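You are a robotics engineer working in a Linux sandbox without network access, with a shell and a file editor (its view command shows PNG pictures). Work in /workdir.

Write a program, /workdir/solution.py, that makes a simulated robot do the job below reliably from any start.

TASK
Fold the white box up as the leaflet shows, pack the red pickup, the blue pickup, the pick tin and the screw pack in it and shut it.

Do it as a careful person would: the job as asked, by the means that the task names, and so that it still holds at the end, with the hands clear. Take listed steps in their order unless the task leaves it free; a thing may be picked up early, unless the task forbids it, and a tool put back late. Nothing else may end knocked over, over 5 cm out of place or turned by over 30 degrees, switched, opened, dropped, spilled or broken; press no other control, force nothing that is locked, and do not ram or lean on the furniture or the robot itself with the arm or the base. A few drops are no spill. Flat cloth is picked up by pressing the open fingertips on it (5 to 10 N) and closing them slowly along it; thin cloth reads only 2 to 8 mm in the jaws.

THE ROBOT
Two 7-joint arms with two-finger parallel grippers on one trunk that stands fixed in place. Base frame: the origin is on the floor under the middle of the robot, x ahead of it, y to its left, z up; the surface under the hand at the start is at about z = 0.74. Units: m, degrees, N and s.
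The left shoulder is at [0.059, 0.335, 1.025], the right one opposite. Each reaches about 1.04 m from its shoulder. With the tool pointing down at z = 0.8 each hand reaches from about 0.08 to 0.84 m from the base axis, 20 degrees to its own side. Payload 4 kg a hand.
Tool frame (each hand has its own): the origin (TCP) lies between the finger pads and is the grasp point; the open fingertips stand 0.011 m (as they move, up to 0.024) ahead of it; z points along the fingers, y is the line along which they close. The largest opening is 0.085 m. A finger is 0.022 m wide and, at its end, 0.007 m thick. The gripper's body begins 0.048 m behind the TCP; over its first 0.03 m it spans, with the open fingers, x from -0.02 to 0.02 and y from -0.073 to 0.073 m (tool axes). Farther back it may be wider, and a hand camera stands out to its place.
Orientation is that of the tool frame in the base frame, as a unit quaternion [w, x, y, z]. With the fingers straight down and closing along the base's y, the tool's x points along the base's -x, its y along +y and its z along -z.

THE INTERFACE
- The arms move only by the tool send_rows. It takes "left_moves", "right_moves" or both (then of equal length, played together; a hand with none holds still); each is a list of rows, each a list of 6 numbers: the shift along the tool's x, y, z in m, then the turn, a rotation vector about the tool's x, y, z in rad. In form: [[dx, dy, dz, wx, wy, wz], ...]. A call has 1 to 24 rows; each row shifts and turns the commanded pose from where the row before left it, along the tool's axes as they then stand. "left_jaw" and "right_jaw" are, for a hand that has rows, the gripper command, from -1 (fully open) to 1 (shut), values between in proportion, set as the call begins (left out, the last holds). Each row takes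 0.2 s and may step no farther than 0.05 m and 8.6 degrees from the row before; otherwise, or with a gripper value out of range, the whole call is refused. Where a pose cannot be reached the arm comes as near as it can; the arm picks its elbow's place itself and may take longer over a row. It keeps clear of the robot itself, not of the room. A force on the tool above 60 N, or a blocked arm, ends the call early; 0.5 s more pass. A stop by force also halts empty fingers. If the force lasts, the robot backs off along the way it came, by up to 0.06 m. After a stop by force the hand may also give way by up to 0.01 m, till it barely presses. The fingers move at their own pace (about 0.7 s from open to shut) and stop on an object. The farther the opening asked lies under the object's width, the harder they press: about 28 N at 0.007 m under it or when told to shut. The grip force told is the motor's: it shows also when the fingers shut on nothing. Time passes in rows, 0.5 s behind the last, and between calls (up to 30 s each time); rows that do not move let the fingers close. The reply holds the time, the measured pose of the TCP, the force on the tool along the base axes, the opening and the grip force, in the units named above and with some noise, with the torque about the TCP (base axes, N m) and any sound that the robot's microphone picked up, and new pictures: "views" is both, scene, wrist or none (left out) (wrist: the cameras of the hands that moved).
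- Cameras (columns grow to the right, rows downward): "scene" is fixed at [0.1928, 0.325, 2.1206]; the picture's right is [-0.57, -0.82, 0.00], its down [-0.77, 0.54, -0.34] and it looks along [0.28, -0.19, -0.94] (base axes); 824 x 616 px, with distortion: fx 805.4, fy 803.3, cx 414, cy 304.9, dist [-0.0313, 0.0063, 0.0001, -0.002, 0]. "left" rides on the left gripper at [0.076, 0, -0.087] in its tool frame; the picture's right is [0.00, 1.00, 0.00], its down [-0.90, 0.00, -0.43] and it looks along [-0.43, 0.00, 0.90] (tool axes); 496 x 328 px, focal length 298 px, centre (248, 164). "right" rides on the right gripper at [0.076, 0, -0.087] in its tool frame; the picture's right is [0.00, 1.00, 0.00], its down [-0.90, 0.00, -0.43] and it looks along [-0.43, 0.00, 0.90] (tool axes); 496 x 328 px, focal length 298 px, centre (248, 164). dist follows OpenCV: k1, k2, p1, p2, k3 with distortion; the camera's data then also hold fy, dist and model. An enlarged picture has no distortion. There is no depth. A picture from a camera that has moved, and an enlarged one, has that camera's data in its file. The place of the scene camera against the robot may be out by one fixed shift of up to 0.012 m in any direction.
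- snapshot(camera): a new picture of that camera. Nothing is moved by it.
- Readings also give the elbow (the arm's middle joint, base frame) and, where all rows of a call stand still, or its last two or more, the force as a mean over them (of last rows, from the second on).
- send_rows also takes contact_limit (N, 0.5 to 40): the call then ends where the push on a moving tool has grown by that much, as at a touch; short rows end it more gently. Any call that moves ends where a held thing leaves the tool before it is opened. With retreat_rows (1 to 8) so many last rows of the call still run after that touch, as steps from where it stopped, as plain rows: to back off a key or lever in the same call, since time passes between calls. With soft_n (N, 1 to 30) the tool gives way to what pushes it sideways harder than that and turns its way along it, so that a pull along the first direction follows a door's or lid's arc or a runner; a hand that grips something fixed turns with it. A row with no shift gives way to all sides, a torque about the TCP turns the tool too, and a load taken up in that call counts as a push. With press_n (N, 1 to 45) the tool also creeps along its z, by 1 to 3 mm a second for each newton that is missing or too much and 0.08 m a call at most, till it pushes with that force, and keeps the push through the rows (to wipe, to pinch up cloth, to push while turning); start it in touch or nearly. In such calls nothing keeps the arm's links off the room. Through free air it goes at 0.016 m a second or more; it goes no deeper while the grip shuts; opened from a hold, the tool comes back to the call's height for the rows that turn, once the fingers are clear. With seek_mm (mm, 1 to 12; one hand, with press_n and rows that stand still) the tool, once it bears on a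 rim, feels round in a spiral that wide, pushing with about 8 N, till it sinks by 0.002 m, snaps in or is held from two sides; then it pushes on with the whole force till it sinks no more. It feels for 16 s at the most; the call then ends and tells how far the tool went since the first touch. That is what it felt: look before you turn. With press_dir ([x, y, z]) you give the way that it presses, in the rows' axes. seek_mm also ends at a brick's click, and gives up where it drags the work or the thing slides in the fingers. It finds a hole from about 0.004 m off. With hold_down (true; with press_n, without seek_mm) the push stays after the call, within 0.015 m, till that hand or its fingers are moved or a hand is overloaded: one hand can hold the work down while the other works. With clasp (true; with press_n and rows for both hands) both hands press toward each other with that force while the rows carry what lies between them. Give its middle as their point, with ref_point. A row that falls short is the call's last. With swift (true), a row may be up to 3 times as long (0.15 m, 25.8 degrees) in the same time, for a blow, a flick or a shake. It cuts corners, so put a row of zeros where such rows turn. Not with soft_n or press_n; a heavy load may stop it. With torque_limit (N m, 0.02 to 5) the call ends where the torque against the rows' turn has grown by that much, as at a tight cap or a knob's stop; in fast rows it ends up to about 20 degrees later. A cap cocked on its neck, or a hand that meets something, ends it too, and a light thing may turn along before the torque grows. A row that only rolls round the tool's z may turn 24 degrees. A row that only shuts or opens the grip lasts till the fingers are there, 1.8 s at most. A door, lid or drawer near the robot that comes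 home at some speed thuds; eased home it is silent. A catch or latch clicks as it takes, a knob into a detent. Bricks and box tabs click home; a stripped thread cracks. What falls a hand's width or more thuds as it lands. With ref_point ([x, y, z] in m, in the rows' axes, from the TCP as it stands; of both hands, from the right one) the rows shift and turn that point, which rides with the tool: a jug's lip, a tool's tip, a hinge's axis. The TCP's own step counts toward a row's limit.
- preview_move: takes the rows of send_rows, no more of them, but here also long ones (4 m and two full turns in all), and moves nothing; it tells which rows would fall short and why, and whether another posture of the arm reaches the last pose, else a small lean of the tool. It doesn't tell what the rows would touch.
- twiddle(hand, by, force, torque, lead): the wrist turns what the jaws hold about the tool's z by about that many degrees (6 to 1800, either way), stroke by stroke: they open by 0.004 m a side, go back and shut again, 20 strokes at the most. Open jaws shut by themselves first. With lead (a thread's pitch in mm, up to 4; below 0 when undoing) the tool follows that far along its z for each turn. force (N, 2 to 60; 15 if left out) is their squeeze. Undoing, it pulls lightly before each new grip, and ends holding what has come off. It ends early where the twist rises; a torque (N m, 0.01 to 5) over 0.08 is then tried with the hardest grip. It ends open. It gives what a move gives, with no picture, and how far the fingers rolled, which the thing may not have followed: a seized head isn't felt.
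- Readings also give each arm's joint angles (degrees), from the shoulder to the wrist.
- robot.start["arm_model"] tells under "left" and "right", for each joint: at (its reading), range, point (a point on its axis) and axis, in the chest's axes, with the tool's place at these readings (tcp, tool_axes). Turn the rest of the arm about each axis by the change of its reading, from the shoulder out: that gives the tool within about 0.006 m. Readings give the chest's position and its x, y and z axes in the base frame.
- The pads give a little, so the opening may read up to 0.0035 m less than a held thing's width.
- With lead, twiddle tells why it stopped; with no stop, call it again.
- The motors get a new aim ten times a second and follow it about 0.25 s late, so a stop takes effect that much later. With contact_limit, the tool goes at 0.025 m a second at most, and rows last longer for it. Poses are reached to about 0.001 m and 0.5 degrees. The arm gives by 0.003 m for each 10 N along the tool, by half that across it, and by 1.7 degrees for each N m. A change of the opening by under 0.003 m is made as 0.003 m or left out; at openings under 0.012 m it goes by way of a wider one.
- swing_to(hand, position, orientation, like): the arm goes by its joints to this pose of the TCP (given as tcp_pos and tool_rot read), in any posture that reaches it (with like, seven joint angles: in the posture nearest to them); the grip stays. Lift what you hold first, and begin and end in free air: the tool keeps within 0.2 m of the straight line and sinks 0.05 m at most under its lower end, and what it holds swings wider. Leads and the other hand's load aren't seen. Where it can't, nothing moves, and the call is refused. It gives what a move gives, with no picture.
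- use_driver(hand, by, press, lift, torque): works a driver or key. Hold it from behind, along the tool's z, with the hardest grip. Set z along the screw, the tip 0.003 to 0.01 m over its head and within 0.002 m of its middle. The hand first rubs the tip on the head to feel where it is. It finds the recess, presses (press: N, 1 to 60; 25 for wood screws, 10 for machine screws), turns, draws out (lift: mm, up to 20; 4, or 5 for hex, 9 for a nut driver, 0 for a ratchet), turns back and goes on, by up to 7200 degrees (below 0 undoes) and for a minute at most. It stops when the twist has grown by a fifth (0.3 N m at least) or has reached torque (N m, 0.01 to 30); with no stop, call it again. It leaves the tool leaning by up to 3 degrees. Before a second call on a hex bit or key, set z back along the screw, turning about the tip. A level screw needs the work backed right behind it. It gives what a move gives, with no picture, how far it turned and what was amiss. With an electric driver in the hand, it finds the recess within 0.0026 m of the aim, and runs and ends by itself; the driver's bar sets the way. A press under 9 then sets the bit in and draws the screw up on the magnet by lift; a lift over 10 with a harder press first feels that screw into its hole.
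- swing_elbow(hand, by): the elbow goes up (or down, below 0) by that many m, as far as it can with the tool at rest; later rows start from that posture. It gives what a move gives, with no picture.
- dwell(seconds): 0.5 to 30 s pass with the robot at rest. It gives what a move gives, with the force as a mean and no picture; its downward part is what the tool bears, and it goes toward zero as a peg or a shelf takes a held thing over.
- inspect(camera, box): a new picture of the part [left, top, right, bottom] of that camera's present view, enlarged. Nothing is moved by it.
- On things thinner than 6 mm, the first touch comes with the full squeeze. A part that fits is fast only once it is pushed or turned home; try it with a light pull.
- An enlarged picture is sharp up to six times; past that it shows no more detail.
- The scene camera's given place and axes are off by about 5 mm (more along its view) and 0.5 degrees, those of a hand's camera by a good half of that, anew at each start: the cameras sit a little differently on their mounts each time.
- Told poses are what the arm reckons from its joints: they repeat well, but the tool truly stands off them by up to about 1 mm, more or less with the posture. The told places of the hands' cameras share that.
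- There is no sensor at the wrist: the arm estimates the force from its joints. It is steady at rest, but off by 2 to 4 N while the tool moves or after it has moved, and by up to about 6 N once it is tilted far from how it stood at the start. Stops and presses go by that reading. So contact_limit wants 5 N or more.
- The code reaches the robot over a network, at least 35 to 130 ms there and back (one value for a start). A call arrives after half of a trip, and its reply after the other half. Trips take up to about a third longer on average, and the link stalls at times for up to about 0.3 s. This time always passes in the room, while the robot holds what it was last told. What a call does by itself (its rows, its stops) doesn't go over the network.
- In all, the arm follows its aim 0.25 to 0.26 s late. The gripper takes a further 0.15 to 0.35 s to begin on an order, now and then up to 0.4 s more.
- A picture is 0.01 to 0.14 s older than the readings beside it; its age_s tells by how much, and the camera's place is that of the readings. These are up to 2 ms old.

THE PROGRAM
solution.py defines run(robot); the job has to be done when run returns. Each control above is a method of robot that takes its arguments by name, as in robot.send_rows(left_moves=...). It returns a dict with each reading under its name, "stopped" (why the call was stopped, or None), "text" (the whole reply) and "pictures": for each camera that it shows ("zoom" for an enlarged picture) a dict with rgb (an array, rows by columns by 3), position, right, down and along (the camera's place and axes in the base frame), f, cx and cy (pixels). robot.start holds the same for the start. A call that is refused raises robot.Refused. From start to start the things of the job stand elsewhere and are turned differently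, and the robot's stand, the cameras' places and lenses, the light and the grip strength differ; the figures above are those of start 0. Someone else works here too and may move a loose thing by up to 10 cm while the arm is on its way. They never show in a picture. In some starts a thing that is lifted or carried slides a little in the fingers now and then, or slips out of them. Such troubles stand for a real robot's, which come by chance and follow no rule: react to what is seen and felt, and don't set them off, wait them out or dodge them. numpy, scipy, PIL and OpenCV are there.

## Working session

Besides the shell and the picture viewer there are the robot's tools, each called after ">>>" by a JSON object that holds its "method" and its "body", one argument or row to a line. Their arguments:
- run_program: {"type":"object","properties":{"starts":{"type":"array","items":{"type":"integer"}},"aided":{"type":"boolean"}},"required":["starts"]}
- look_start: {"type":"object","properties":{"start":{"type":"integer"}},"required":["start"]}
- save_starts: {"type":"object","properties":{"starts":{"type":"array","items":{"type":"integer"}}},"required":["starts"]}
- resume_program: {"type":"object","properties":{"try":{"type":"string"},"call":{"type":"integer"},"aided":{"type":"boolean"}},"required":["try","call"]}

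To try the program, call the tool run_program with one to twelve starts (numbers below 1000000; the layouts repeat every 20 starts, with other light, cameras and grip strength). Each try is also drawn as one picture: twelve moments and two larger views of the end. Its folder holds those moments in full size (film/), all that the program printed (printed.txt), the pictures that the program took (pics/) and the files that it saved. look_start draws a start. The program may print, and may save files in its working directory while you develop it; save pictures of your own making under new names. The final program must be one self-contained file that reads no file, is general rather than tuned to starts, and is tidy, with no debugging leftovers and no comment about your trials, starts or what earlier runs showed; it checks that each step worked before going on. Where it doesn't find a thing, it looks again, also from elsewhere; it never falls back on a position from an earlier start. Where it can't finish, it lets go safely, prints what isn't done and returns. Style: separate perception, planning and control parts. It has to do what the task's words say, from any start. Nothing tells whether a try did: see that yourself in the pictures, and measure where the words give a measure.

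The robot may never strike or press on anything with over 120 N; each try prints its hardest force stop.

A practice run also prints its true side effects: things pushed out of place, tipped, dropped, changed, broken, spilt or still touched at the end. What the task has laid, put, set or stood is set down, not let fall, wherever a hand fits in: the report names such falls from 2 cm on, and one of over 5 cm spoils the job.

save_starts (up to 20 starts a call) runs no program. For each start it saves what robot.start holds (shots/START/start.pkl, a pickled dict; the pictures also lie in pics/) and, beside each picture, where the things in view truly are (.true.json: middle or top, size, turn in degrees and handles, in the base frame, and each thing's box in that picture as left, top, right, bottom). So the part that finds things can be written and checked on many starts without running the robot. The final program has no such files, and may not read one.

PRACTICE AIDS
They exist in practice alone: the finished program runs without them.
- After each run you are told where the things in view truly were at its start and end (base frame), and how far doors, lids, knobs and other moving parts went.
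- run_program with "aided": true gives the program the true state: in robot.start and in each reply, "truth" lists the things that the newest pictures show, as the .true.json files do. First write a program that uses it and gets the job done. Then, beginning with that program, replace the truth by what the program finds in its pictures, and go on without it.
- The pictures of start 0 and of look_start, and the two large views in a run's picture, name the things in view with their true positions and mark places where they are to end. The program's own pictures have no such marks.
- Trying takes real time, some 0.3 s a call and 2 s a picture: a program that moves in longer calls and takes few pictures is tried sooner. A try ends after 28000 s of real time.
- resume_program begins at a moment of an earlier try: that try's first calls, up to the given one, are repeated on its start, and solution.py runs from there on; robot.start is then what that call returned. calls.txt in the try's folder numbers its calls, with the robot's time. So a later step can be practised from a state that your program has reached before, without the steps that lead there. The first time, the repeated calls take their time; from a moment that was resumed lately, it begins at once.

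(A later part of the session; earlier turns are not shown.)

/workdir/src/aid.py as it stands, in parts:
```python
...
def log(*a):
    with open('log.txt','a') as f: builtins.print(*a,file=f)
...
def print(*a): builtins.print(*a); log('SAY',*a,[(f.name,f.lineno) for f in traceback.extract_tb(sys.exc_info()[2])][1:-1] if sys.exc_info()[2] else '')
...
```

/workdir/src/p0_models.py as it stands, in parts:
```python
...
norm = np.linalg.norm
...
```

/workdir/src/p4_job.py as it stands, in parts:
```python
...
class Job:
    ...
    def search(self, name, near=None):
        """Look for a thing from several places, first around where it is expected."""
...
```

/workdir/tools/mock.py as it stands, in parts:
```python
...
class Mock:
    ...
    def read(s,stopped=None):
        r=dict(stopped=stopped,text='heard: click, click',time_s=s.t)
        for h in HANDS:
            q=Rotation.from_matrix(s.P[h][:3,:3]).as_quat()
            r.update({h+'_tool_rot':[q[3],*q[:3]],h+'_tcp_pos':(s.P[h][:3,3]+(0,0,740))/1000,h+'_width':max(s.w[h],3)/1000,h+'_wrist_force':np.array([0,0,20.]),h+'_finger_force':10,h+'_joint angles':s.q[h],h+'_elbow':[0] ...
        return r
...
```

>>> {"method": "run_program", "body": {
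  "starts": [1,3,4,5,7,8,9,10],
  "aided": true
}}

```text
start 1: the program ran to its end; ended at 904 s after 420 calls; force stops 0; side effects: none; picture: runs/064_start1/film.png
truly, at the start (base frame, m): white box middle [0.449, 0.265, 0.741], turned 1.0 degrees; red pickup middle [0.398, -0.108, 0.75], turned 76.0 degrees; white box inside top [0.449, 0.267, 0.743], turned 1.0 degrees; blue pickup middle [0.392, 0.035, 0.75], turned 104.0 degrees; pick tin middle [0.692, -0.027, 0.749], turned 80.0 degrees; screw pack middle [0.517, -0.022, 0.749], turned 7.0 degrees; white box back wall middle [0.446, 0.366, 0.741], turned to -0.0 degrees (shut 90.0, open 0.0); white box right back ear middle [0.557, 0.368, 0.741], turned to 0.0 degrees (shut 90.0, open 0.0); white box lid middle [0.444, 0.462, 0.741], turned to 0.0 degrees (shut 90.0, open 0.0); white box right lid wing middle [0.544, 0.467, 0.741], turned to 0.0 degrees (shut 90.0, open 0.0); white box right side middle [0.56, 0.268, 0.741], turned to 0.0 degrees (shut 90.0, open 0.0); white box left back ear middle [0.336, 0.363, 0.741], turned to 0.0 degrees (shut 90.0, open 0.0); white box left lid wing middle [0.344, 0.462, 0.741], turned to 0.0 degrees (shut 90.0, open 0.0); white box lid flap middle [0.442, 0.552, 0.741], turned to 0.0 degrees (shut 90.0, open 0.0); cream dome knob middle [0.46, -0.175, 0.749], turned 90.0 degrees; white box left side middle [0.338, 0.263, 0.741], turned to 0.0 degrees (shut 90.0, open 0.0)
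truly, at the end (base frame, m): white box middle [0.469, 0.125, 0.741], turned 1.0 degrees; red pickup middle [0.446, 0.155, 0.753], turned -179.0 degrees; white box inside top [0.469, 0.127, 0.743], turned 1.0 degrees; blue pickup middle [0.446, 0.099, 0.753], turned -179.0 degrees; pick tin middle [0.524, 0.155, 0.752], turned 138.0 degrees; screw pack middle [0.516, 0.097, 0.752], turned 90.0 degrees; white box wall top middle [0.471, 0.051, 0.79], turned to 79.4 degrees (shut 90.0, open 0.0); white box front wall middle [0.471, 0.048, 0.766], turned to 89.5 degrees (shut 90.0, open 0.0); white box inner wall middle [0.471, 0.055, 0.767], turned to 99.6 degrees (shut 90.0, open 0.0); white box lid flap middle [0.471, 0.06, 0.77], turned to 87.2 degrees (shut 90.0, open 0.0); cream dome knob middle [0.46, -0.175, 0.749], turned 90.0 degrees; white box lid middle [0.469, 0.132, 0.79], turned to 92.4 degrees (shut 90.0, open 0.0); white box right lid wing middle [0.552, 0.131, 0.771], turned to 87.6 degrees (shut 90.0, open 0.0); white box left lid wing middle [0.386, 0.127, 0.771], turned to 87.8 degrees (shut 90.0, open 0.0); cream dome knob middle [0.6, -0.175, 0.749], turned 90.0 degrees; white box right side middle [0.556, 0.127, 0.766], turned to 89.2 degrees (shut 90.0, open 0.0)
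truly, parts that move: white box back wall turns from 90 (shut) to 0 (open) degrees: -0 at the start, -1.3 to 90.1 on the way, 87.4 at the end; white box right back ear turns from 90 (shut) to 0 (open) degrees: 0 at the start, -6.4 to 144.6 on the way, 89.6 at the end; white box lid turns from 90 (shut) to 0 (open) degrees: 0 at the start, -0.7 to 92.4 on the way, 92.4 at the end; white box right lid wing turns from 90 (shut) to 0 (open) degrees: 0 at the start, -0.1 to 103.3 on the way, 87.6 at the end; white box right side turns from 90 (shut) to 0 (open) degrees: 0 at the start, 0 to 137.6 on the way, 89.2 at the end; white box left back ear turns from 90 (shut) to 0 (open) degrees: 0 at the start, -7.9 to 142.7 on the way, 89.4 at the end; white box left lid wing turns from 90 (shut) to 0 (open) degrees: 0 at the start, 0 to 103.7 on the way, 87.8 at the end; white box lid flap turns from 90 (shut) to 0 (open) degrees: 0 at the start, -0.5 to 107.3 on the way, 87.2 at the end
DONE

start 3: the program ran to its end; ended at 903 s after 411 calls; force stops 0; side effects: none; picture: runs/064_start3/film.png
truly, at the start (base frame, m): white box middle [0.508, 0.177, 0.741], turned 19.0 degrees; red pickup middle [0.423, -0.226, 0.75], turned 80.0 degrees; white box inside top [0.507, 0.179, 0.743], turned 19.0 degrees; blue pickup middle [0.439, -0.124, 0.75], turned 17.0 degrees; pick tin middle [0.535, -0.248, 0.749], turned -123.0 degrees; screw pack middle [0.547, -0.089, 0.749], turned 134.0 degrees; cream dome knob middle [0.51, -0.325, 0.749], turned 90.0 degrees; cream dome knob middle [0.58, -0.325, 0.749], turned 90.0 degrees; control pot middle [0.489, -0.391, 0.756], turned -82.0 degrees; control pot middle [0.559, -0.389, 0.756], turned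 -102.0 degrees; cream dome knob middle [0.65, -0.325, 0.749], turned 90.0 degrees; control pot middle [0.629, -0.391, 0.756], turned -85.0 degrees; white box left side middle [0.403, 0.141, 0.741], turned to 0.0 degrees (shut 90.0, open 0.0); white box left front ear middle [0.437, 0.044, 0.741], turned to -0.0 degrees (shut 90.0, open 0.0); white box front wall middle [0.541, 0.082, 0.741], turned to -0.0 degrees (shut 90.0, open 0.0); white box wall top middle [0.55, 0.056, 0.741], turned to -0.0 degrees (shut 90.0, open 0.0)
truly, at the end (base frame, m): white box middle [0.475, 0.108, 0.741], turned 0.0 degrees; white box inside top [0.475, 0.11, 0.743], turned 0.0 degrees; blue pickup middle [0.449, 0.082, 0.753], turned 180.0 degrees; screw pack middle [0.52, 0.081, 0.752], turned 90.0 degrees; white box wall top middle [0.474, 0.034, 0.79], turned to 79.4 degrees (shut 90.0, open 0.0); white box front wall middle [0.474, 0.031, 0.766], turned to 89.5 degrees (shut 90.0, open 0.0); white box lid flap middle [0.474, 0.043, 0.772], turned to 87.6 degrees (shut 90.0, open 0.0); white box inner wall middle [0.474, 0.038, 0.767], turned to 99.6 degrees (shut 90.0, open 0.0); white box lid middle [0.475, 0.115, 0.79], turned to 91.9 degrees (shut 90.0, open 0.0); white box right lid wing middle [0.558, 0.111, 0.772], turned to 87.6 degrees (shut 90.0, open 0.0); white box left lid wing middle [0.392, 0.112, 0.772], turned to 87.8 degrees (shut 90.0, open 0.0); white box right side middle [0.562, 0.107, 0.766], turned to 89.1 degrees (shut 90.0, open 0.0); white box left side middle [0.388, 0.108, 0.766], turned to 89.9 degrees (shut 90.0, open 0.0); white box back wall middle [0.475, 0.186, 0.766], turned to 87.3 degrees (shut 90.0, open 0.0); white box right back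 ear middle [0.535, 0.181, 0.766], turned to 89.5 degrees (shut 90.0, open 0.0); white box left back ear middle [0.416, 0.182, 0.766], turned to 89.4 degrees (shut 90.0, open 0.0)
truly, parts that move: white box left side turns from 90 (shut) to 0 (open) degrees: 0 at the start, 0 to 136.1 on the way, 89.9 at the end; white box left front ear turns from 90 (shut) to 0 (open) degrees: -0 at the start, -3.2 to 134.2 on the way, 89.6 at the end; white box front wall turns from 90 (shut) to 0 (open) degrees: -0 at the start, -0 to 90.5 on the way, 89.5 at the end; white box wall top turns from 90 (shut) to 0 (open) degrees: -0 at the start, -0.3 to 97.5 on the way, 79.4 at the end; white box left back ear turns from 90 (shut) to 0 (open) degrees: 0 at the start, -3.2 to 147.2 on the way, 89.4 at the end; white box back wall turns from 90 (shut) to 0 (open) degrees: -0 at the start, -1.4 to 90.5 on the way, 87.3 at the end; white box left lid wing turns from 90 (shut) to 0 (open) degrees: 0 at the start, 0 to 103.3 on the way, 87.8 at the end; white box lid turns from 90 (shut) to 0 (open) degrees: -0 at the start, -0.7 to 91.9 on the way, 91.9 at the end
DONE

start 4: the program ran to its end; ended at 782 s after 355 calls; force stops 0; side effects: none; picture: runs/064_start4/film.png
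truly, at the start (base frame, m): white box middle [0.397, 0.057, 0.741], turned -9.0 degrees; red pickup middle [0.342, -0.267, 0.75], turned -172.0 degrees; white box inside top [0.398, 0.059, 0.743], turned -9.0 degrees; blue pickup middle [0.539, -0.16, 0.75], turned 22.0 degrees; pick tin middle [0.442, -0.179, 0.749], turned 175.0 degrees; screw pack middle [0.543, -0.259, 0.749], turned -70.0 degrees; box leaflet middle [0.711, 0.13, 0.873], turned -90.0 degrees; white box right back ear middle [0.521, 0.14, 0.741], turned to 0.0 degrees (shut 90.0, open 0.0); control pot middle [0.529, -0.391, 0.756], turned -85.0 degrees; control pot middle [0.459, -0.389, 0.756], turned -102.0 degrees; cream dome knob middle [0.48, -0.325, 0.749], turned 90.0 degrees; cream dome knob middle [0.55, -0.325, 0.749], turned 90.0 degrees; jack socket middle [0.595, -0.39, 0.755], turned -96.0 degrees; white box right side middle [0.507, 0.04, 0.741], turned to 0.0 degrees (shut 90.0, open 0.0); white box right lid wing middle [0.526, 0.239, 0.741], turned to 0.0 degrees (shut 90.0, open 0.0); cream dome knob middle [0.41, -0.325, 0.749], turned 90.0 degrees
truly, at the end (base frame, m): white box middle [0.448, 0.065, 0.741], turned 1.0 degrees; white box inside top [0.448, 0.067, 0.743], turned 1.0 degrees; blue pickup middle [0.421, 0.039, 0.753], turned -179.0 degrees; pick tin middle [0.497, 0.096, 0.752], turned -153.0 degrees; white box wall top middle [0.45, -0.008, 0.79], turned to 79.8 degrees (shut 90.0, open 0.0); white box front wall middle [0.45, -0.012, 0.766], turned to 89.5 degrees (shut 90.0, open 0.0); white box inner wall middle [0.449, -0.005, 0.767], turned to 99.2 degrees (shut 90.0, open 0.0); white box lid flap middle [0.449, 0.0, 0.768], turned to 86.4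 degrees (shut 90.0, open 0.0); white box lid middle [0.448, 0.072, 0.789], turned to 93.3 degrees (shut 90.0, open 0.0); white box left lid wing middle [0.365, 0.068, 0.77], turned to 87.8 degrees (shut 90.0, open 0.0); white box right lid wing middle [0.531, 0.071, 0.77], turned to 87.7 degrees (shut 90.0, open 0.0); white box left side middle [0.361, 0.063, 0.766], turned to 89.9 degrees (shut 90.0, open 0.0); white box right side middle [0.535, 0.067, 0.766], turned to 89.3 degrees (shut 90.0, open 0.0); cream dome knob middle [0.48, -0.325, 0.749], turned 90.0 degrees; cream dome knob middle [0.41, -0.325, 0.749], turned 90.0 degrees; white box back wall middle [0.446, 0.143, 0.766], turned to 87.4 degrees (shut 90.0, open 0.0)
truly, parts that move: white box right back ear turns from 90 (shut) to 0 (open) degrees: 0 at the start, -6 to 146.5 on the way, 89.6 at the end; white box right side turns from 90 (shut) to 0 (open) degrees: 0 at the start, 0 to 137.4 on the way, 89.3 at the end; white box right lid wing turns from 90 (shut) to 0 (open) degrees: 0 at the start, 0 to 103.7 on the way, 87.7 at the end; white box lid turns from 90 (shut) to 0 (open) degrees: 0 at the start, -0.7 to 93.3 on the way, 93.3 at the end; white box back wall turns from 90 (shut) to 0 (open) degrees: -0 at the start, -1.4 to 90.5 on the way, 87.4 at the end; white box left lid wing turns from 90 (shut) to 0 (open) degrees: 0 at the start, 0 to 104 on the way, 87.8 at the end; white box inner wall turns from 90 (shut) to 0 (open) degrees: 0 at the start, 0 to 109.3 on the way, 99.2 at the end; white box lid flap turns from 90 (shut) to 0 (open) degrees: 0 at the start, -0.4 to 107.2 on the way, 86.4 at the end
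DONE

start 5: the program ran to its end; ended at 924 s after 429 calls; force stops 0; side effects: none; picture: runs/064_start5/film.png
truly, at the start (base frame, m): white box middle [0.53, 0.274, 0.741], turned 0.0 degrees; red pickup middle [0.53, 0.039, 0.75], turned -81.0 degrees; white box inside top [0.53, 0.276, 0.743], turned 0.0 degrees; blue pickup middle [0.701, -0.074, 0.75], turned -3.0 degrees; pick tin middle [0.559, -0.083, 0.749], turned 23.0 degrees; screw pack middle [0.675, 0.052, 0.749], turned -117.0 degrees; cream dome knob middle [0.56, -0.175, 0.749], turned 90.0 degrees; white box back wall middle [0.53, 0.375, 0.741], turned to -0.0 degrees (shut 90.0, open 0.0); white box left back ear middle [0.419, 0.375, 0.741], turned to 0.0 degrees (shut 90.0, open 0.0); cream dome knob middle [0.63, -0.175, 0.749], turned 90.0 degrees; control pot middle [0.539, -0.241, 0.756], turned -82.0 degrees; white box lid middle [0.53, 0.471, 0.741], turned to 0.0 degrees (shut 90.0, open 0.0); white box left lid wing middle [0.43, 0.474, 0.741], turned to 0.0 degrees (shut 90.0, open 0.0); control pot middle [0.609, -0.238, 0.756], turned -102.0 degrees; white box left side middle [0.419, 0.274, 0.741], turned to -0.0 degrees (shut 90.0, open 0.0); white box right back ear middle [0.64, 0.374, 0.741], turned to 0.0 degrees (shut 90.0, open 0.0)
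truly, at the end (base frame, m): white box middle [0.502, 0.125, 0.741], turned 0.0 degrees; red pickup middle [0.475, 0.153, 0.753], turned 1.0 degrees; white box inside top [0.502, 0.126, 0.743], turned 0.0 degrees; blue pickup middle [0.475, 0.097, 0.753], turned -180.0 degrees; pick tin middle [0.55, 0.154, 0.752], turned 53.0 degrees; screw pack middle [0.547, 0.096, 0.752], turned -90.0 degrees; white box wall top middle [0.503, 0.051, 0.79], turned to 80.8 degrees (shut 90.0, open 0.0); white box front wall middle [0.503, 0.048, 0.766], turned to 89.5 degrees (shut 90.0, open 0.0); white box inner wall middle [0.503, 0.055, 0.767], turned to 98.2 degrees (shut 90.0, open 0.0); white box lid flap middle [0.503, 0.059, 0.768], turned to 86.5 degrees (shut 90.0, open 0.0); white box lid middle [0.502, 0.132, 0.789], turned to 93.2 degrees (shut 90.0, open 0.0); white box left lid wing middle [0.42, 0.129, 0.77], turned to 87.8 degrees (shut 90.0, open 0.0); white box left side middle [0.416, 0.124, 0.766], turned to 89.8 degrees (shut 90.0, open 0.0); white box right lid wing middle [0.585, 0.129, 0.77], turned to 87.7 degrees (shut 90.0, open 0.0); white box right side middle [0.589, 0.125, 0.766], turned to 89.3 degrees (shut 90.0, open 0.0); cream dome knob middle [0.63, -0.175, 0.749], turned 90.0 degrees
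truly, parts that move: white box back wall turns from 90 (shut) to 0 (open) degrees: -0 at the start, -1.4 to 90.5 on the way, 87.4 at the end; white box left back ear turns from 90 (shut) to 0 (open) degrees: 0 at the start, -3.9 to 147.7 on the way, 89.4 at the end; white box lid turns from 90 (shut) to 0 (open) degrees: 0 at the start, -0.7 to 93.2 on the way, 93.2 at the end; white box left lid wing turns from 90 (shut) to 0 (open) degrees: 0 at the start, -0.1 to 103.6 on the way, 87.8 at the end; white box left side turns from 90 (shut) to 0 (open) degrees: -0 at the start, -0 to 136.4 on the way, 89.8 at the end; white box right back ear turns from 90 (shut) to 0 (open) degrees: 0 at the start, -8 to 145.4 on the way, 89.6 at the end; white box left front ear turns from 90 (shut) to 0 (open) degrees: -0 at the start, -4 to 134.5 on the way, 89.6 at the end; white box inner wall turns from 90 (shut) to 0 (open) degrees: 0 at the start, 0 to 109.3 on the way, 98.2 at the end
DONE

start 7: the program ran to its end; ended at 788 s after 381 calls; force stops 0; side effects: none; picture: runs/064_start7/film.png
truly, at the start (base frame, m): white box middle [0.539, 0.189, 0.741], turned 7.0 degrees; red pickup middle [0.572, -0.117, 0.75], turned 95.0 degrees; white box inside top [0.539, 0.191, 0.743], turned 7.0 degrees; blue pickup middle [0.49, -0.074, 0.75], turned 50.0 degrees; pick tin middle [0.669, -0.053, 0.749], turned 131.0 degrees; screw pack middle [0.779, -0.075, 0.749], turned -13.0 degrees; cream dome knob middle [0.51, -0.225, 0.749], turned 90.0 degrees; control pot middle [0.489, -0.291, 0.756], turned -82.0 degrees; cream dome knob middle [0.58, -0.225, 0.749], turned 90.0 degrees; control pot middle [0.559, -0.288, 0.756], turned -102.0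 degrees; control pot middle [0.629, -0.29, 0.756], turned -85.0 degrees; cream dome knob middle [0.65, -0.225, 0.749], turned 90.0 degrees; white box left side middle [0.43, 0.177, 0.741], turned to 0.0 degrees (shut 90.0, open 0.0); white box left back ear middle [0.418, 0.276, 0.741], turned to 0.0 degrees (shut 90.0, open 0.0); jack socket middle [0.695, -0.29, 0.755], turned -96.0 degrees; white box left front ear middle [0.442, 0.075, 0.741], turned to -0.0 degrees (shut 90.0, open 0.0)
truly, at the end (base frame, m): white box middle [0.472, 0.121, 0.741], turned 1.0 degrees; red pickup middle [0.448, 0.153, 0.753], turned -179.0 degrees; white box inside top [0.472, 0.123, 0.743], turned 1.0 degrees; blue pickup middle [0.449, 0.096, 0.753], turned -179.0 degrees; pick tin middle [0.524, 0.152, 0.752], turned -169.0 degrees; white box wall top middle [0.473, 0.048, 0.79], turned to 80.9 degrees (shut 90.0, open 0.0); white box front wall middle [0.473, 0.044, 0.766], turned to 89.5 degrees (shut 90.0, open 0.0); white box inner wall middle [0.473, 0.052, 0.767], turned to 98.2 degrees (shut 90.0, open 0.0); white box lid flap middle [0.473, 0.056, 0.77], turned to 87.0 degrees (shut 90.0, open 0.0); white box lid middle [0.472, 0.128, 0.79], turned to 92.6 degrees (shut 90.0, open 0.0); white box right lid wing middle [0.555, 0.127, 0.771], turned to 87.6 degrees (shut 90.0, open 0.0); white box left lid wing middle [0.389, 0.124, 0.771], turned to 87.8 degrees (shut 90.0, open 0.0); white box right side middle [0.559, 0.123, 0.766], turned to 89.2 degrees (shut 90.0, open 0.0); white box left side middle [0.386, 0.12, 0.766], turned to 89.9 degrees (shut 90.0, open 0.0); white box back wall middle [0.471, 0.199, 0.766], turned to 87.4 degrees (shut 90.0, open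 0.0); control pot middle [0.489, -0.291, 0.756], turned -82.0 degrees
truly, parts that move: white box left side turns from 90 (shut) to 0 (open) degrees: 0 at the start, 0 to 134.8 on the way, 89.9 at the end; white box left back ear turns from 90 (shut) to 0 (open) degrees: 0 at the start, -1.1 to 144.7 on the way, 89.4 at the end; white box left front ear turns from 90 (shut) to 0 (open) degrees: -0 at the start, -1.1 to 136.5 on the way, 89.6 at the end; white box back wall turns from 90 (shut) to 0 (open) degrees: -0 at the start, -1.4 to 90.5 on the way, 87.4 at the end; white box left lid wing turns from 90 (shut) to 0 (open) degrees: 0 at the start, 0 to 103.5 on the way, 87.8 at the end; white box lid turns from 90 (shut) to 0 (open) degrees: 0 at the start, -0.7 to 92.6 on the way, 92.6 at the end; white box lid flap turns from 90 (shut) to 0 (open) degrees: 0 at the start, -0.2 to 107.3 on the way, 87 at the end; white box right back ear turns from 90 (shut) to 0 (open) degrees: 0 at the start, -5.4 to 143.7 on the way, 89.6 at the end
DONE

start 8: the program ran to its end; ended at 851 s after 409 calls; force stops 0; side effects: none; picture: runs/064_start8/film.png
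truly, at the start (base frame, m): white box middle [0.58, 0.283, 0.741], turned 2.0 degrees; red pickup middle [0.467, -0.093, 0.75], turned -2.0 degrees; white box inside top [0.58, 0.285, 0.743], turned 2.0 degrees; blue pickup middle [0.488, 0.034, 0.75], turned 166.0 degrees; pick tin middle [0.587, -0.133, 0.749], turned 105.0 degrees; screw pack middle [0.765, -0.072, 0.749], turned 144.0 degrees; cream dome knob middle [0.51, -0.225, 0.749], turned 90.0 degrees; cream dome knob middle [0.58, -0.225, 0.749], turned 90.0 degrees; white box left side middle [0.469, 0.279, 0.741], turned to 0.0 degrees (shut 90.0, open 0.0); control pot middle [0.489, -0.291, 0.756], turned -82.0 degrees; control pot middle [0.559, -0.289, 0.756], turned -102.0 degrees; white box front wall middle [0.584, 0.182, 0.741], turned to -0.0 degrees (shut 90.0, open 0.0); white box left front ear middle [0.473, 0.177, 0.741], turned to -0.0 degrees (shut 90.0, open 0.0); white box back wall middle [0.576, 0.384, 0.741], turned to -0.0 degrees (shut 90.0, open 0.0); white box left back ear middle [0.466, 0.379, 0.741], turned to 0.0 degrees (shut 90.0, open 0.0); cream dome knob middle [0.65, -0.225, 0.749], turned 90.0 degrees
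truly, at the end (base frame, m): white box middle [0.476, 0.134, 0.741], turned -1.0 degrees; red pickup middle [0.448, 0.165, 0.753], turned 179.0 degrees; white box inside top [0.476, 0.136, 0.743], turned -1.0 degrees; blue pickup middle [0.449, 0.109, 0.753], turned 179.0 degrees; pick tin middle [0.526, 0.16, 0.752], turned 164.0 degrees; white box wall top middle [0.475, 0.061, 0.79], turned to 81.0 degrees (shut 90.0, open 0.0); white box front wall middle [0.475, 0.058, 0.766], turned to 89.5 degrees (shut 90.0, open 0.0); white box inner wall middle [0.475, 0.065, 0.767], turned to 98.0 degrees (shut 90.0, open 0.0); white box lid flap middle [0.475, 0.069, 0.768], turned to 86.5 degrees (shut 90.0, open 0.0); white box lid middle [0.476, 0.142, 0.789], turned to 93.2 degrees (shut 90.0, open 0.0); white box left lid wing middle [0.393, 0.14, 0.77], turned to 87.8 degrees (shut 90.0, open 0.0); white box right lid wing middle [0.559, 0.138, 0.77], turned to 87.7 degrees (shut 90.0, open 0.0); white box left side middle [0.389, 0.135, 0.766], turned to 89.9 degrees (shut 90.0, open 0.0); white box right side middle [0.563, 0.134, 0.766], turned to 89.3 degrees (shut 90.0, open 0.0); cream dome knob middle [0.51, -0.225, 0.749], turned 90.0 degrees; white box back wall middle [0.477, 0.212, 0.766], turned to 87.4 degrees (shut 90.0, open 0.0)
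truly, parts that move: white box left side turns from 90 (shut) to 0 (open) degrees: 0 at the start, 0 to 134.8 on the way, 89.9 at the end; white box front wall turns from 90 (shut) to 0 (open) degrees: -0 at the start, -0 to 90.5 on the way, 89.5 at the end; white box left front ear turns from 90 (shut) to 0 (open) degrees: -0 at the start, -1.1 to 132 on the way, 89.6 at the end; white box back wall turns from 90 (shut) to 0 (open) degrees: -0 at the start, -1.5 to 90.3 on the way, 87.4 at the end; white box left back ear turns from 90 (shut) to 0 (open) degrees: 0 at the start, -1 to 146.8 on the way, 89.4 at the end; white box wall top turns from 90 (shut) to 0 (open) degrees: -0 at the start, -0 to 97.2 on the way, 81 at the end; white box inner wall turns from 90 (shut) to 0 (open) degrees: 0 at the start, 0 to 111.2 on the way, 98 at the end; white box left lid wing turns from 90 (shut) to 0 (open) degrees: 0 at the start, 0 to 104.2 on the way, 87.8 at the end
DONE

start 9: the program ran to its end; ended at 756 s after 358 calls; force stops 0; side effects: none; picture: runs/064_start9/film.png
truly, at the start (base frame, m): white box middle [0.486, 0.24, 0.741], turned -8.0 degrees; red pickup middle [0.382, -0.205, 0.75], turned 162.0 degrees; white box inside top [0.486, 0.242, 0.743], turned -8.0 degrees; blue pickup middle [0.513, -0.035, 0.75], turned -171.0 degrees; pick tin middle [0.482, -0.123, 0.749], turned 72.0 degrees; screw pack middle [0.58, -0.162, 0.749], turned 37.0 degrees; cream dome knob middle [0.53, -0.225, 0.749], turned 90.0 degrees; cream dome knob middle [0.46, -0.225, 0.749], turned 90.0 degrees; control pot middle [0.509, -0.288, 0.756], turned -102.0 degrees; control pot middle [0.439, -0.291, 0.756], turned -82.0 degrees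; cream dome knob middle [0.6, -0.225, 0.749], turned 90.0 degrees; control pot middle [0.579, -0.29, 0.756], turned -85.0 degrees; white box front wall middle [0.472, 0.14, 0.741], turned to -0.0 degrees (shut 90.0, open 0.0); jack socket middle [0.645, -0.29, 0.755], turned -96.0 degrees; white box back wall middle [0.5, 0.34, 0.741], turned to -0.0 degrees (shut 90.0, open 0.0); white box right side middle [0.596, 0.225, 0.741], turned to 0.0 degrees (shut 90.0, open 0.0)
truly, at the end (base frame, m): white box middle [0.462, 0.147, 0.741], turned 0.0 degrees; white box inside top [0.462, 0.148, 0.743], turned 0.0 degrees; blue pickup middle [0.435, 0.121, 0.753], turned 0.0 degrees; pick tin middle [0.513, 0.174, 0.752], turned 131.0 degrees; white box wall top middle [0.462, 0.073, 0.79], turned to 79.9 degrees (shut 90.0, open 0.0); white box front wall middle [0.462, 0.07, 0.766], turned to 89.5 degrees (shut 90.0, open 0.0); white box lid flap middle [0.462, 0.082, 0.771], turned to 87.3 degrees (shut 90.0, open 0.0); white box inner wall middle [0.462, 0.077, 0.767], turned to 99.2 degrees (shut 90.0, open 0.0); white box lid middle [0.462, 0.154, 0.79], turned to 92.3 degrees (shut 90.0, open 0.0); white box left lid wing middle [0.38, 0.151, 0.772], turned to 87.8 degrees (shut 90.0, open 0.0); white box right lid wing middle [0.545, 0.15, 0.772], turned to 87.6 degrees (shut 90.0, open 0.0); white box left side middle [0.376, 0.147, 0.766], turned to 89.9 degrees (shut 90.0, open 0.0); white box right side middle [0.549, 0.146, 0.766], turned to 89.2 degrees (shut 90.0, open 0.0); cream dome knob middle [0.46, -0.225, 0.749], turned 90.0 degrees; cream dome knob middle [0.53, -0.225, 0.749], turned 90.0 degrees; white box back wall middle [0.463, 0.225,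 0.766], turned to 87.3 degrees (shut 90.0, open 0.0)
truly, parts that move: white box front wall turns from 90 (shut) to 0 (open) degrees: -0 at the start, -0 to 90.5 on the way, 89.5 at the end; white box back wall turns from 90 (shut) to 0 (open) degrees: -0 at the start, -1.5 to 90.4 on the way, 87.3 at the end; white box right side turns from 90 (shut) to 0 (open) degrees: 0 at the start, 0 to 137.1 on the way, 89.2 at the end; white box left side turns from 90 (shut) to 0 (open) degrees: 0 at the start, 0 to 137.3 on the way, 89.9 at the end; white box left front ear turns from 90 (shut) to 0 (open) degrees: -0 at the start, -5.7 to 134.4 on the way, 89.6 at the end; white box left back ear turns from 90 (shut) to 0 (open) degrees: 0 at the start, -5.7 to 146.3 on the way, 89.4 at the end; white box wall top turns from 90 (shut) to 0 (open) degrees: -0 at the start, -0 to 93.3 on the way, 79.9 at the end; white box left lid wing turns from 90 (shut) to 0 (open) degrees: 0 at the start, -0.2 to 103.3 on the way, 87.8 at the end
DONE

start 10: the program ran to its end; ended at 839 s after 391 calls; force stops 0; side effects: none; picture: runs/064_start10/film.png
truly, at the start (base frame, m): white box middle [0.445, 0.199, 0.741], turned 16.0 degrees; red pickup middle [0.409, -0.089, 0.75], turned 177.0 degrees; white box inside top [0.444, 0.201, 0.743], turned 16.0 degrees; blue pickup middle [0.434, -0.202, 0.75], turned -147.0 degrees; pick tin middle [0.542, -0.13, 0.749], turned -173.0 degrees; screw pack middle [0.564, -0.033, 0.749], turned -79.0 degrees; cream dome knob middle [0.53, -0.275, 0.749], turned 90.0 degrees; cream dome knob middle [0.46, -0.275, 0.749], turned 90.0 degrees; cream dome knob middle [0.6, -0.275, 0.749], turned 90.0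 degrees; control pot middle [0.509, -0.338, 0.756], turned -102.0 degrees; control pot middle [0.439, -0.341, 0.756], turned -82.0 degrees; control pot middle [0.579, -0.34, 0.756], turned -85.0 degrees; jack socket middle [0.645, -0.34, 0.755], turned -96.0 degrees; white box left side middle [0.338, 0.17, 0.741], turned to 0.0 degrees (shut 90.0, open 0.0); white box front wall middle [0.472, 0.102, 0.741], turned to -0.0 degrees (shut 90.0, open 0.0); white box wall top middle [0.479, 0.076, 0.741], turned to -0.0 degrees (shut 90.0, open 0.0)
truly, at the end (base frame, m): white box middle [0.465, 0.12, 0.741], turned -1.0 degrees; red pickup middle [0.437, 0.152, 0.753], turned -180.0 degrees; white box inside top [0.465, 0.122, 0.743], turned -1.0 degrees; pick tin middle [0.513, 0.147, 0.752], turned -114.0 degrees; screw pack middle [0.511, 0.09, 0.752], turned -91.0 degrees; white box wall top middle [0.464, 0.047, 0.79], turned to 80.0 degrees (shut 90.0, open 0.0); white box front wall middle [0.464, 0.043, 0.766], turned to 89.5 degrees (shut 90.0, open 0.0); white box inner wall middle [0.464, 0.05, 0.767], turned to 99.0 degrees (shut 90.0, open 0.0); white box lid flap middle [0.464, 0.055, 0.77], turned to 87.1 degrees (shut 90.0, open 0.0); white box lid middle [0.465, 0.127, 0.79], turned to 92.6 degrees (shut 90.0, open 0.0); white box right lid wing middle [0.548, 0.123, 0.771], turned to 87.6 degrees (shut 90.0, open 0.0); white box right side middle [0.552, 0.119, 0.766], turned to 89.2 degrees (shut 90.0, open 0.0); white box left lid wing middle [0.382, 0.125, 0.771], turned to 87.8 degrees (shut 90.0, open 0.0); white box left side middle [0.379, 0.121, 0.766], turned to 89.8 degrees (shut 90.0, open 0.0); cream dome knob middle [0.46, -0.275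, 0.749], turned 90.0 degrees; cream dome knob middle [0.53, -0.275, 0.749], turned 90.0 degrees
truly, parts that move: white box left side turns from 90 (shut) to 0 (open) degrees: 0 at the start, 0 to 137.4 on the way, 89.8 at the end; white box front wall turns from 90 (shut) to 0 (open) degrees: -0 at the start, -0 to 90.5 on the way, 89.5 at the end; white box wall top turns from 90 (shut) to 0 (open) degrees: -0 at the start, -0 to 96.9 on the way, 80 at the end; white box back wall turns from 90 (shut) to 0 (open) degrees: -0 at the start, -1.4 to 90.5 on the way, 87.4 at the end; white box left back ear turns from 90 (shut) to 0 (open) degrees: 0 at the start, -6 to 147.5 on the way, 89.4 at the end; white box right side turns from 90 (shut) to 0 (open) degrees: 0 at the start, 0 to 138 on the way, 89.2 at the end; white box right back ear turns from 90 (shut) to 0 (open) degrees: 0 at the start, -7.2 to 144.9 on the way, 89.6 at the end; white box lid turns from 90 (shut) to 0 (open) degrees: -0 at the start, -0.6 to 92.6 on the way, 92.6 at the end
DONE
```

```bash
cd /workdir; ./sm 064 'FAIL|END|Error|SAY' 260
```

```text
== 064_start1
END call 420 t=904 real=783 nfe=90 ffe=90 fr=90 top=79 in=100 lid=92 fl=87 fw=88
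== 064_start3
END call 411 t=903 real=809 fs=89 nfe=90 ffe=90 fr=90 top=79 in=100 lid=92 fl=88 nw=88 fw=88
== 064_start4
END call 355 t=782 real=712 ns=90 nfe=90 ffe=90 fr=90 top=80 in=99 lid=93 fl=86 nw=88 fw=88
== 064_start5
END call 429 t=923 real=800 ns=90 nfe=90 ffe=90 fr=90 top=81 in=98 lid=93 fl=86 nw=88 fw=88
== 064_start7
END call 381 t=788 real=708 nfe=90 ffe=90 fr=90 top=81 in=98 lid=93 fl=87 nw=88 fw=88
== 064_start8
END call 409 t=851 real=748 ns=90 nfe=90 ffe=90 fr=90 top=81 in=98 lid=93 fl=86 nw=88 fw=88
== 064_start9
END call 358 t=756 real=691 ns=90 nfe=90 ffe=90 fr=90 top=80 in=99 lid=92 fl=87 nw=88 fw=88
== 064_start10
END call 391 t=839 real=735 fs=89 nfe=90 ffe=90 fr=90 top=80 in=99 lid=93 fl=87 nw=88 fw=88
```

```bash
cd /workdir; cp -r src keep/src_064
cat > tools/audit.py <<'E'
"""audit RUN...: near misses in the logs"""
import sys,glob,re,collections,numpy as np
for r in sys.argv[1:]:
  for d in sorted(glob.glob(f'/workdir/runs/{r}_start*'),key=lambda s:int(s.split('start')[-1])):
    L=open(d+'/log.txt').read().split('\n'); fits=collections.Counter(); F={}; arms=999; moved=[]; err=np.zeros(3); notes=[]; smax=0; smin=999
    for l in L:
        m=re.match(r'\s+FIT \d+_(\w+) moved \[(.*?)\]',l)
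        if m:
            fits[m[1]]+=1; v=np.array(m[2].split(),float)
            if np.hypot(*v[:2])>7 or abs(v[2])>2.5: moved.append(f'{m[1]}{v.round().astype(int).tolist()}')
            e=re.search(r'err \[(.*?)\]',l)
            if e and 'press_lid' not in l: err=np.maximum(err,abs(np.array(e[1].split(),float)))
        m=re.match(r'(\d+) (\w+):',l)
        if m:
            for f in re.findall(r'F\[(.*?)\]',l): F[m[2]]=max(F.get(m[2],0),np.linalg.norm(np.array(f.split(),float)))
            for s in re.findall(r' s(\d+) ',l): smax=max(smax,int(s)); smin=min(smin,int(s))
            a=re.search(r'ARMS(\d+)',l)
            if a: arms=min(arms,int(a[1]))
            if 'STOP' in l and not('changed by' in l and m[2] in('fold_side','raise_front')): notes.append(m[1]+m[2]+':'+('held' if 'held thing' in l else 'touch' if 'changed by' in l else l.split('STOP')[1][:50]))
            if 'heard' in l and 'click' not in l: notes.append(m[1]+m[2]+':'+l.split('heard')[1][:30])
        if l.startswith(('SAY','FAIL')): notes.append(l[:200])
    base=dict(make_room=1,drag_blank=1,fold_side=2,action=2,raise_front=1,fold_front=1,fold_back_ears=1,fold_lid_part=3,pack=1,pack_item=4,lead_wings_in=1,press_lid=2)
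    ordinary=dict(fold_side=45,hold_floor=40,raise_front=40,press_tabs_home=36,fold_front_ears=40,roll_inner_wall=40,drag_blank=32)
    print(d.split('/')[-1],'extra',{k:v for k,v in fits.items() if v>base.get(k,0)},'F',{k:round(v) for k,v in F.items() if v>ordinary.get(k,13)},'arms',arms,'s',smin,smax,'err',err,*moved,*notes)
E
python3 tools/audit.py 063 064
```

```text
063_start0 extra {'drag_blank': 2, 'tuck_flap': 1} F {} arms 142 s 330 720 err [0.9 5.3 0.3] drag_blank[0, 4, -3] 304carry:touch
063_start2 extra {'tuck_flap': 1} F {} arms 142 s 324 697 err [0.9 5.1 0.3]
063_start6 extra {'drag_blank': 2, 'tuck_flap': 1} F {} arms 146 s 263 702 err [1.4 1.7 0.5] drag_blank[-8, -2, -6] 157pinch_front:held
063_start13 extra {'drag_blank': 2, 'tuck_flap': 1} F {} arms 140 s 344 727 err [1.8 3.2 0.3] drag_blank[9, 6, 6]
064_start1 extra {'fold_side': 4} F {} arms 178 s 315 715 err [1.6 4.8 0.4]
064_start3 extra {'drag_blank': 2, 'fold_side': 3, 'raise_front': 2} F {} arms 178 s 322 698 err [1.1 3.5 0.5] drag_blank[5, 1, 5]
064_start4 extra {} F {'press_tabs_home': 37} arms 181 s 272 690 err [0.6 4.5 0.3]
064_start5 extra {'drag_blank': 2, 'fold_side': 3} F {} arms 173 s 343 719 err [1.  3.  0.5] drag_blank[-3, 8, 0] 213pinch_front:held 367carry:touch
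064_start7 extra {} F {} arms 178 s 319 711 err [0.7 5.2 0.4]
064_start8 extra {'drag_blank': 2} F {} arms 178 s 320 713 err [1.9 4.3 0.4] drag_blank[9, 10, 0] 43pick:held 363carry:touch
064_start9 extra {} F {} arms 178 s 309 694 err [1.1 4.4 0.3]
064_start10 extra {'drag_blank': 2, 'fold_side': 3} F {} arms 178 s 293 684 err [4.  3.1 0.3] drag_blank[1, 1, 4]
```

```bash
cd /workdir; for k in 1 3; do echo == $k; ./ps 064.$k 'fold_side|FIT.*fold_side' 150 | grep -vE 'fold_side:(1487|1499|1500|1490)' | sed 's/fold_side://' | head -44; done; grep -n "def fold_side" solution.py
```

```text
== 1
73 1488 r [-151 -0 -0] e[0 -0 0] F[1 -0 1] w0 STOP row 7 (right hand): changed by as much as was asked; the commanded p
77 1493 r [-146 0 0] e[-15 0 1] F[-16 -4 4] w0 | l [37 21 9] e[8 -0 18] F[6 0 33] w0 
78 1496 r [-126 -0 22] e[-1 -1 0] F[1 0 -1] w0 
79 1497 r [-153 -0 1] e[-1 -1 -0] F[1 0 1] w0 | l [38 21 9] e[0 -0 18] F[-5 2 36] w0 
83 1502 r [-119 -0 70] e[-1 -1 0] F[0 -1 -2] w0 
84 1503 l [38 21 36] e[0 -0 0] F[-0 -2 -2] w0 
85 1505 r [-35 -149 109] e[-0 0 -0] F[0 1 2] w0 
86 1505 l [37 21 110] e[-1 0 1] F[-1 -3 -2] w0 
89 1505 l [-20 40 236] e[0 0 -1] F[-2 -1 2] w85 
 FIT 091_fold_side moved [1 -0 0] ns=-0 fs=-2 err [1 0 -0] true 
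96 1488 r [-151 -0 -0] e[0 -1 0] F[1 0 1] w0 STOP row 7 (right hand): changed by as much as was asked; the commanded p
100 1493 r [-146 -0 0] e[-17 -0 0] F[-19 -5 3] w0 | l [37 21 9] e[8 -0 16] F[7 -2 33] w0 
101 1496 r [-139 -0 22] e[-17 -0 2] F[-20 -5 5] w0 ns=30
102 1497 r [-152 -0 1] e[-0 -1 -0] F[1 1 0] w0 | l [38 22 9] e[1 0 16] F[-6 1 36] w0 ns=12
106 1502 r [-118 -0 70] e[-0 -1 1] F[1 -1 -2] w0 ns=80 nfe=-1
107 1503 l [37 22 38] e[-0 0 1] F[-0 -1 -2] w0 
108 1505 r [-34 -150 110] e[0 -0 1] F[1 -0 0] w0 
109 1505 l [38 21 109] e[0 -0 -1] F[-0 -2 -2] w0 
112 1505 l [-21 40 237] e[-0 0 0] F[-1 -1 1] w85 
 FIT 114_fold_side moved [1 0 -0] ns=80 fs=-1 err [1 0 0] true ns=80
121 1488 l [152 -0 0] e[-0 -0 0] F[-1 0 1] w0 STOP row 7 (left hand): changed by as much as was asked; the commanded po
125 1493 l [143 0 4] e[12 0 5] F[18 -1 -1] w0 | r [-36 -20 9] e[-6 2 21] F[-13 -13 38] w0 fs=5
126 1496 l [122 -0 22] e[-0 -1 -0] F[1 -3 -1] w0 fs=1
127 1497 l [150 -0 2] e[0 -0 0] F[-1 -1 2] w0 | r [-34 -18 9] e[3 3 21] F[-2 -8 35] w0 
131 1502 l [117 0 70] e[-0 0 0] F[-2 -1 -1] w0 
132 1503 r [-37 -21 33] e[0 0 0] F[0 -1 -2] w0 
133 1505 l [118 0 110] e[1 1 0] F[-0 -2 0] w0 
138 1505 l [-21 39 237] e[-0 -0 0] F[-0 -2 0] w85 
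139 1505 r [-34 -150 110] e[1 -0 0] F[2 -0 2] w0 
 FIT 141_fold_side moved [-0 1 0] ns=81 fs=2 err [1 0 -0] true ns=80
148 1488 l [152 0 0] e[0 0 0] F[-0 0 2] w0 STOP row 7 (left hand): changed by as much as was asked; the commanded po
152 1493 l [143 1 6] e[15 1 7] F[21 -1 -0] w0 | r [-36 -20 9] e[-6 2 21] F[-10 -12 36] w0 fs=8
153 1496 l [133 1 30] e[13 2 10] F[16 1 6] w0 fs=40
154 1497 l [149 -0 1] e[-0 -0 -0] F[-1 -0 2] w0 | r [-36 -19 9] e[2 2 21] F[-3 -9 34] w0 fs=17
158 1502 l [118 0 69] e[0 0 -0] F[-1 -2 -1] w0 fs=80
159 1503 r [-38 -21 34] e[-1 0 0] F[2 1 1] w0 
160 1505 l [118 0 110] e[0 1 0] F[1 -2 -2] w0 
165 1505 l [-20 40 237] e[0 0 0] F[-3 -0 3] w85 
166 1505 r [-34 -150 110] e[1 -0 1] F[1 1 1] w0 
 FIT 168_fold_side moved [-0 1 0] ns=80 fs=80 err [1 1 -0] true ns=80 fs=80
== 3
73 1488 r [-150 -1 -0] e[1 -2 0] F[-0 -0 1] w0 STOP row 7 (right hand): changed by as much as was asked; the commanded p
77 1493 r [-144 -0 0] e[-12 -1 0] F[-15 -2 4] w0 | l [38 21 9] e[8 -0 18] F[1 -0 32] w0 
78 1496 r [-122 -0 22] e[1 -1 0] F[0 1 -1] w0 
79 1497 r [-148 -1 1] e[2 -1 -1] F[1 1 -1] w0 | l [38 21 9] e[1 -0 19] F[-10 5 35] w0 
83 1502 r [-117 -1 69] e[1 -2 -0] F[1 1 -1] w0 
84 1503 l [37 22 35] e[-0 0 -0] F[-3 -1 1] w0 
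85 1505 r [-33 -151 109] e[1 -1 -0] F[0 2 -0] w0 
86 1505 l [37 22 110] e[-1 -0 0] F[-3 -0 -1] w0 
89 1505 l [-21 40 237] e[-0 0 0] F[-2 -2 1] w85 
 FIT 091_fold_side moved [3 -0 0] ns=-1 fs=-2 err [-0 -1 0] true 
96 1488 r [-150 -1 -0] e[1 -1 0] F[1 1 2] w0 STOP row 7 (right hand): changed by as much as was asked; the commanded p
100 1493 r [-144 -1 0] e[-15 -1 0] F[-20 -4 6] w0 | l [39 22 9] e[9 0 17] F[2 2 33] w0 
101 1496 r [-136 -1 19] e[-16 -1 -1] F[-21 -4 4] w0 ns=26
102 1497 r [-148 -1 1] e[1 -1 0] F[1 1 0] w0 | l [41 23 9] e[3 2 17] F[-8 6 36] w0 ns=12
106 1502 r [-116 -1 69] e[1 -2 -0] F[1 1 -2] w0 ns=79
107 1503 l [38 21 36] e[0 -0 -1] F[-4 0 -0] w0 
108 1505 r [-34 -150 109] e[1 -1 -0] F[2 2 -2] w0 
109 1505 l [38 21 109] e[-0 0 -1] F[-5 0 0] w0 
112 1505 l [-20 39 236] e[1 -0 -0] F[-3 -1 0] w85 
 FIT 114_fold_side moved [3 0 0] ns=79 fs=-2 err [-0 -1 0] true ns=79
121 1488 l [152 0 0] e[0 0 0] F[-2 -1 0] w0 STOP row 7 (left hand): changed by as much as was asked; the commanded po
125 1493 l [145 2 6] e[13 2 6] F[17 -1 0] w0 | r [-36 -21 9] e[-7 1 21] F[-13 -10 38] w0 fs=7
126 1496 l [124 -0 22] e[0 -0 -0] F[-2 -0 -0] w0 fs=4
127 1497 l [151 0 2] e[-0 0 0] F[-4 -2 1] w0 | r [-34 -19 9] e[3 2 21] F[-2 -3 33] w0 
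131 1502 l [118 0 70] e[0 0 1] F[-4 0 0] w0 fs=80
132 1503 r [-38 -22 33] e[-1 -0 0] F[1 1 -1] w0 
133 1505 l [118 0 109] e[1 0 -1] F[-3 -1 1] w0 
138 1505 l [-20 40 236] e[0 0 -1] F[-2 -0 2] w85 
139 1505 r [-34 -149 109] e[0 0 -0] F[1 3 0] w0 
 FIT 141_fold_side moved [0 1 0] ns=78 fs=80 err [-0 -1 0] true ns=79 fs=80
1477:    def fold_sides(self):
1483:    def fold_side(self, end, worker, squeeze):
```

```bash
cd /workdir; cat > tools/sides.py <<'E'
import sys,glob,re
for r in sys.argv[1:]:
  for d in sorted(glob.glob(f'/workdir/runs/{r}_start*'),key=lambda s:int(s.split('start')[-1])):
    L=[l for l in open(d+'/log.txt').read().split('\n') if re.match(r'\d+ (fold_side|lift_side|raise_front)',l) or 'FIT' in l]; out=[]
    for i,l in enumerate(L):
        if 'STOP' in l:
            if 'raise_front' in l:
                j=next(k for k in range(i+1,len(L)) if re.search(r': *\d+ r \[',L[k])); a,b=L[j],L[j+1]; f=re.search(r'F\[(.*?)\]',a)[1].split()
                out.append(f"FR {f[1]}N "+' '.join(re.findall(r'(?:fr|top|in)=-?\d+',b))+' > '+next(re.search(r'fr=\S+ top=\S+',x)[0] for x in L[j:] if 'FIT' in x)); continue
            j=next(k for k in range(i+1,len(L)) if ' | ' in L[k] and ' | ARMS' not in L[k].split(' | ',1)[0] and L[k].count('F[')==2); a,b=L[j],L[j+1]
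            f=re.search(r'F\[(.*?)\]',a)[1].split(); s=re.findall(r'[nf]s=(-?\d+)',a); t=re.findall(r'[nf]s=(-?\d+)',b)
            res=next(re.findall(r'[nf]s=(-?\d+)',x)[:2] for x in L[j:] if 'FIT' in x); near=' r [' in l
            out.append(f"{'n' if near else 'f'} {abs(float(f[0])):.0f}N {s[0] if s else 0}>{t[0] if t else 0}>{res[0 if near else 1]}")
    print(d.split('/')[-1],' | '.join(out))
E
python3 tools/sides.py 063 064; ./ps 064.3 'raise_front' 150 | sed 's/raise_front://' | head -30
```

```text
063_start0 n 16N 0>26>79 | f 18N 7>41>79 | FR -12N top=54 in=15 > fr=44 top=24
063_start2 n 15N 0>28>79 | f 18N 7>40>79 | FR -14N top=55 in=16 > fr=44 top=25
063_start6 n 14N 0>29>80 | f 17N 5>37>80 | FR -13N top=54 in=16 > fr=43 top=27
063_start13 n 16N 0>27>80 | f 18N 6>40>79 | FR -11N top=51 in=19 > fr=43 top=29
064_start1 n 16N 0>0>-0 | n 19N 0>30>80 | f 18N 5>1>2 | f 21N 8>40>80 | FR -16N top=54 in=18 > fr=45 top=24
064_start3 n 15N 0>0>-1 | n 20N 0>26>79 | f 17N 7>4>80 | FR -11N  > fr=-1 top=-1 | FR -13N top=57 in=15 > fr=44 top=24
064_start4 n 19N 0>29>80 | f 18N 5>38>79 | FR -16N top=55 in=15 > fr=44 top=27
064_start5 n 18N 0>0>1 | n 21N 0>28>79 | f 20N 8>41>80 | FR -8N top=51 in=15 > fr=44 top=21
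064_start7 n 16N 0>26>78 | f 18N 7>41>79 | FR -11N top=56 in=14 > fr=45 top=23
064_start8 n 15N 0>4>78 | f 21N 7>40>80 | FR -12N top=54 in=15 > fr=44 top=24
064_start9 n 16N 0>27>79 | f 21N 6>39>79 | FR -13N top=54 in=16 > fr=43 top=25
064_start10 n 15N 0>0>1 | n 19N 0>28>79 | f 18N 6>0>80 | FR -12N top=55 in=14 > fr=43 top=26
159 1556 r [0 -192 7] e[0 1 0] F[0 1 1] w0 
160 1557 r [0 -192 0] e[1 1 0] F[1 2 0] w0 STOP row 7 (right hand): changed by as much as was asked; the commanded p
161 1559 l [-0 49 9] e[-0 -0 7] F[-8 4 19] w0 
162 1559 l [-0 49 9] e[-0 -0 10] F[-10 5 25] w0 
163 1559 l [-0 49 9] e[-0 -0 13] F[-10 5 29] w0 
164 1561 r [0 -188 0] e[0 -9 -0] F[0 -11 2] w0 
166 1563 r [0 -152 46] e[0 0 -0] F[2 1 -0] w0 
167 1564 r [0 -198 7] e[1 1 -1] F[2 2 -0] w0 
168 1565 r [0 -169 8] e[1 -2 1] F[0 -3 3] w0 
170 1566 r [-0 -62 76] e[-0 -0 -1] F[2 2 -0] w0 
172 1568 r [-0 -184 74] e[-0 1 -0] F[1 2 -0] w0 
173 1570 r [-0 -80 206] e[-0 -0 -1] F[0 2 -1] w85 
 FIT 175_raise_front moved [1 -1 -0] fr=-1 top=-1 err [0 -0 0] true ns=75 fs=75 nfe=77 ffe=77
176 1556 r [0 -192 6] e[1 1 -0] F[1 2 1] w0 
177 1557 r [0 -192 -0] e[0 1 0] F[0 1 0] w0 STOP row 7 (right hand): changed by as much as was asked; the commanded p
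178 1559 l [0 49 9] e[0 -0 7] F[-9 3 20] w0 
179 1559 l [0 49 9] e[0 -0 10] F[-11 4 26] w0 
180 1559 l [0 49 9] e[0 -0 11] F[-10 3 28] w0 
181 1561 r [1 -187 0] e[2 -10 0] F[0 -13 4] w0 
183 1563 r [1 -153 50] e[2 -2 5] F[-1 -5 9] w0 top=57 in=15
184 1564 r [0 -197 9] e[1 1 1] F[2 2 -1] w0 top=27 in=2
185 1565 r [0 -166 8] e[0 1 0] F[2 1 -0] w0 
187 1566 r [0 -62 78] e[0 0 1] F[2 -2 1] w0 nfe=86 ffe=86 fr=77 top=51 in=10
189 1568 r [0 -184 75] e[1 1 1] F[1 1 0] w0 nfe=77 fr=42 top=28 in=4
190 1570 r [-0 -80 207] e[-0 0 1] F[1 1 0] w85 ffe=77
 FIT 192_raise_front moved [3 -0 -0] fr=44 top=24 err [0 -0 0] true ns=74 fs=74 nfe=77 ffe=77 fr=42
```

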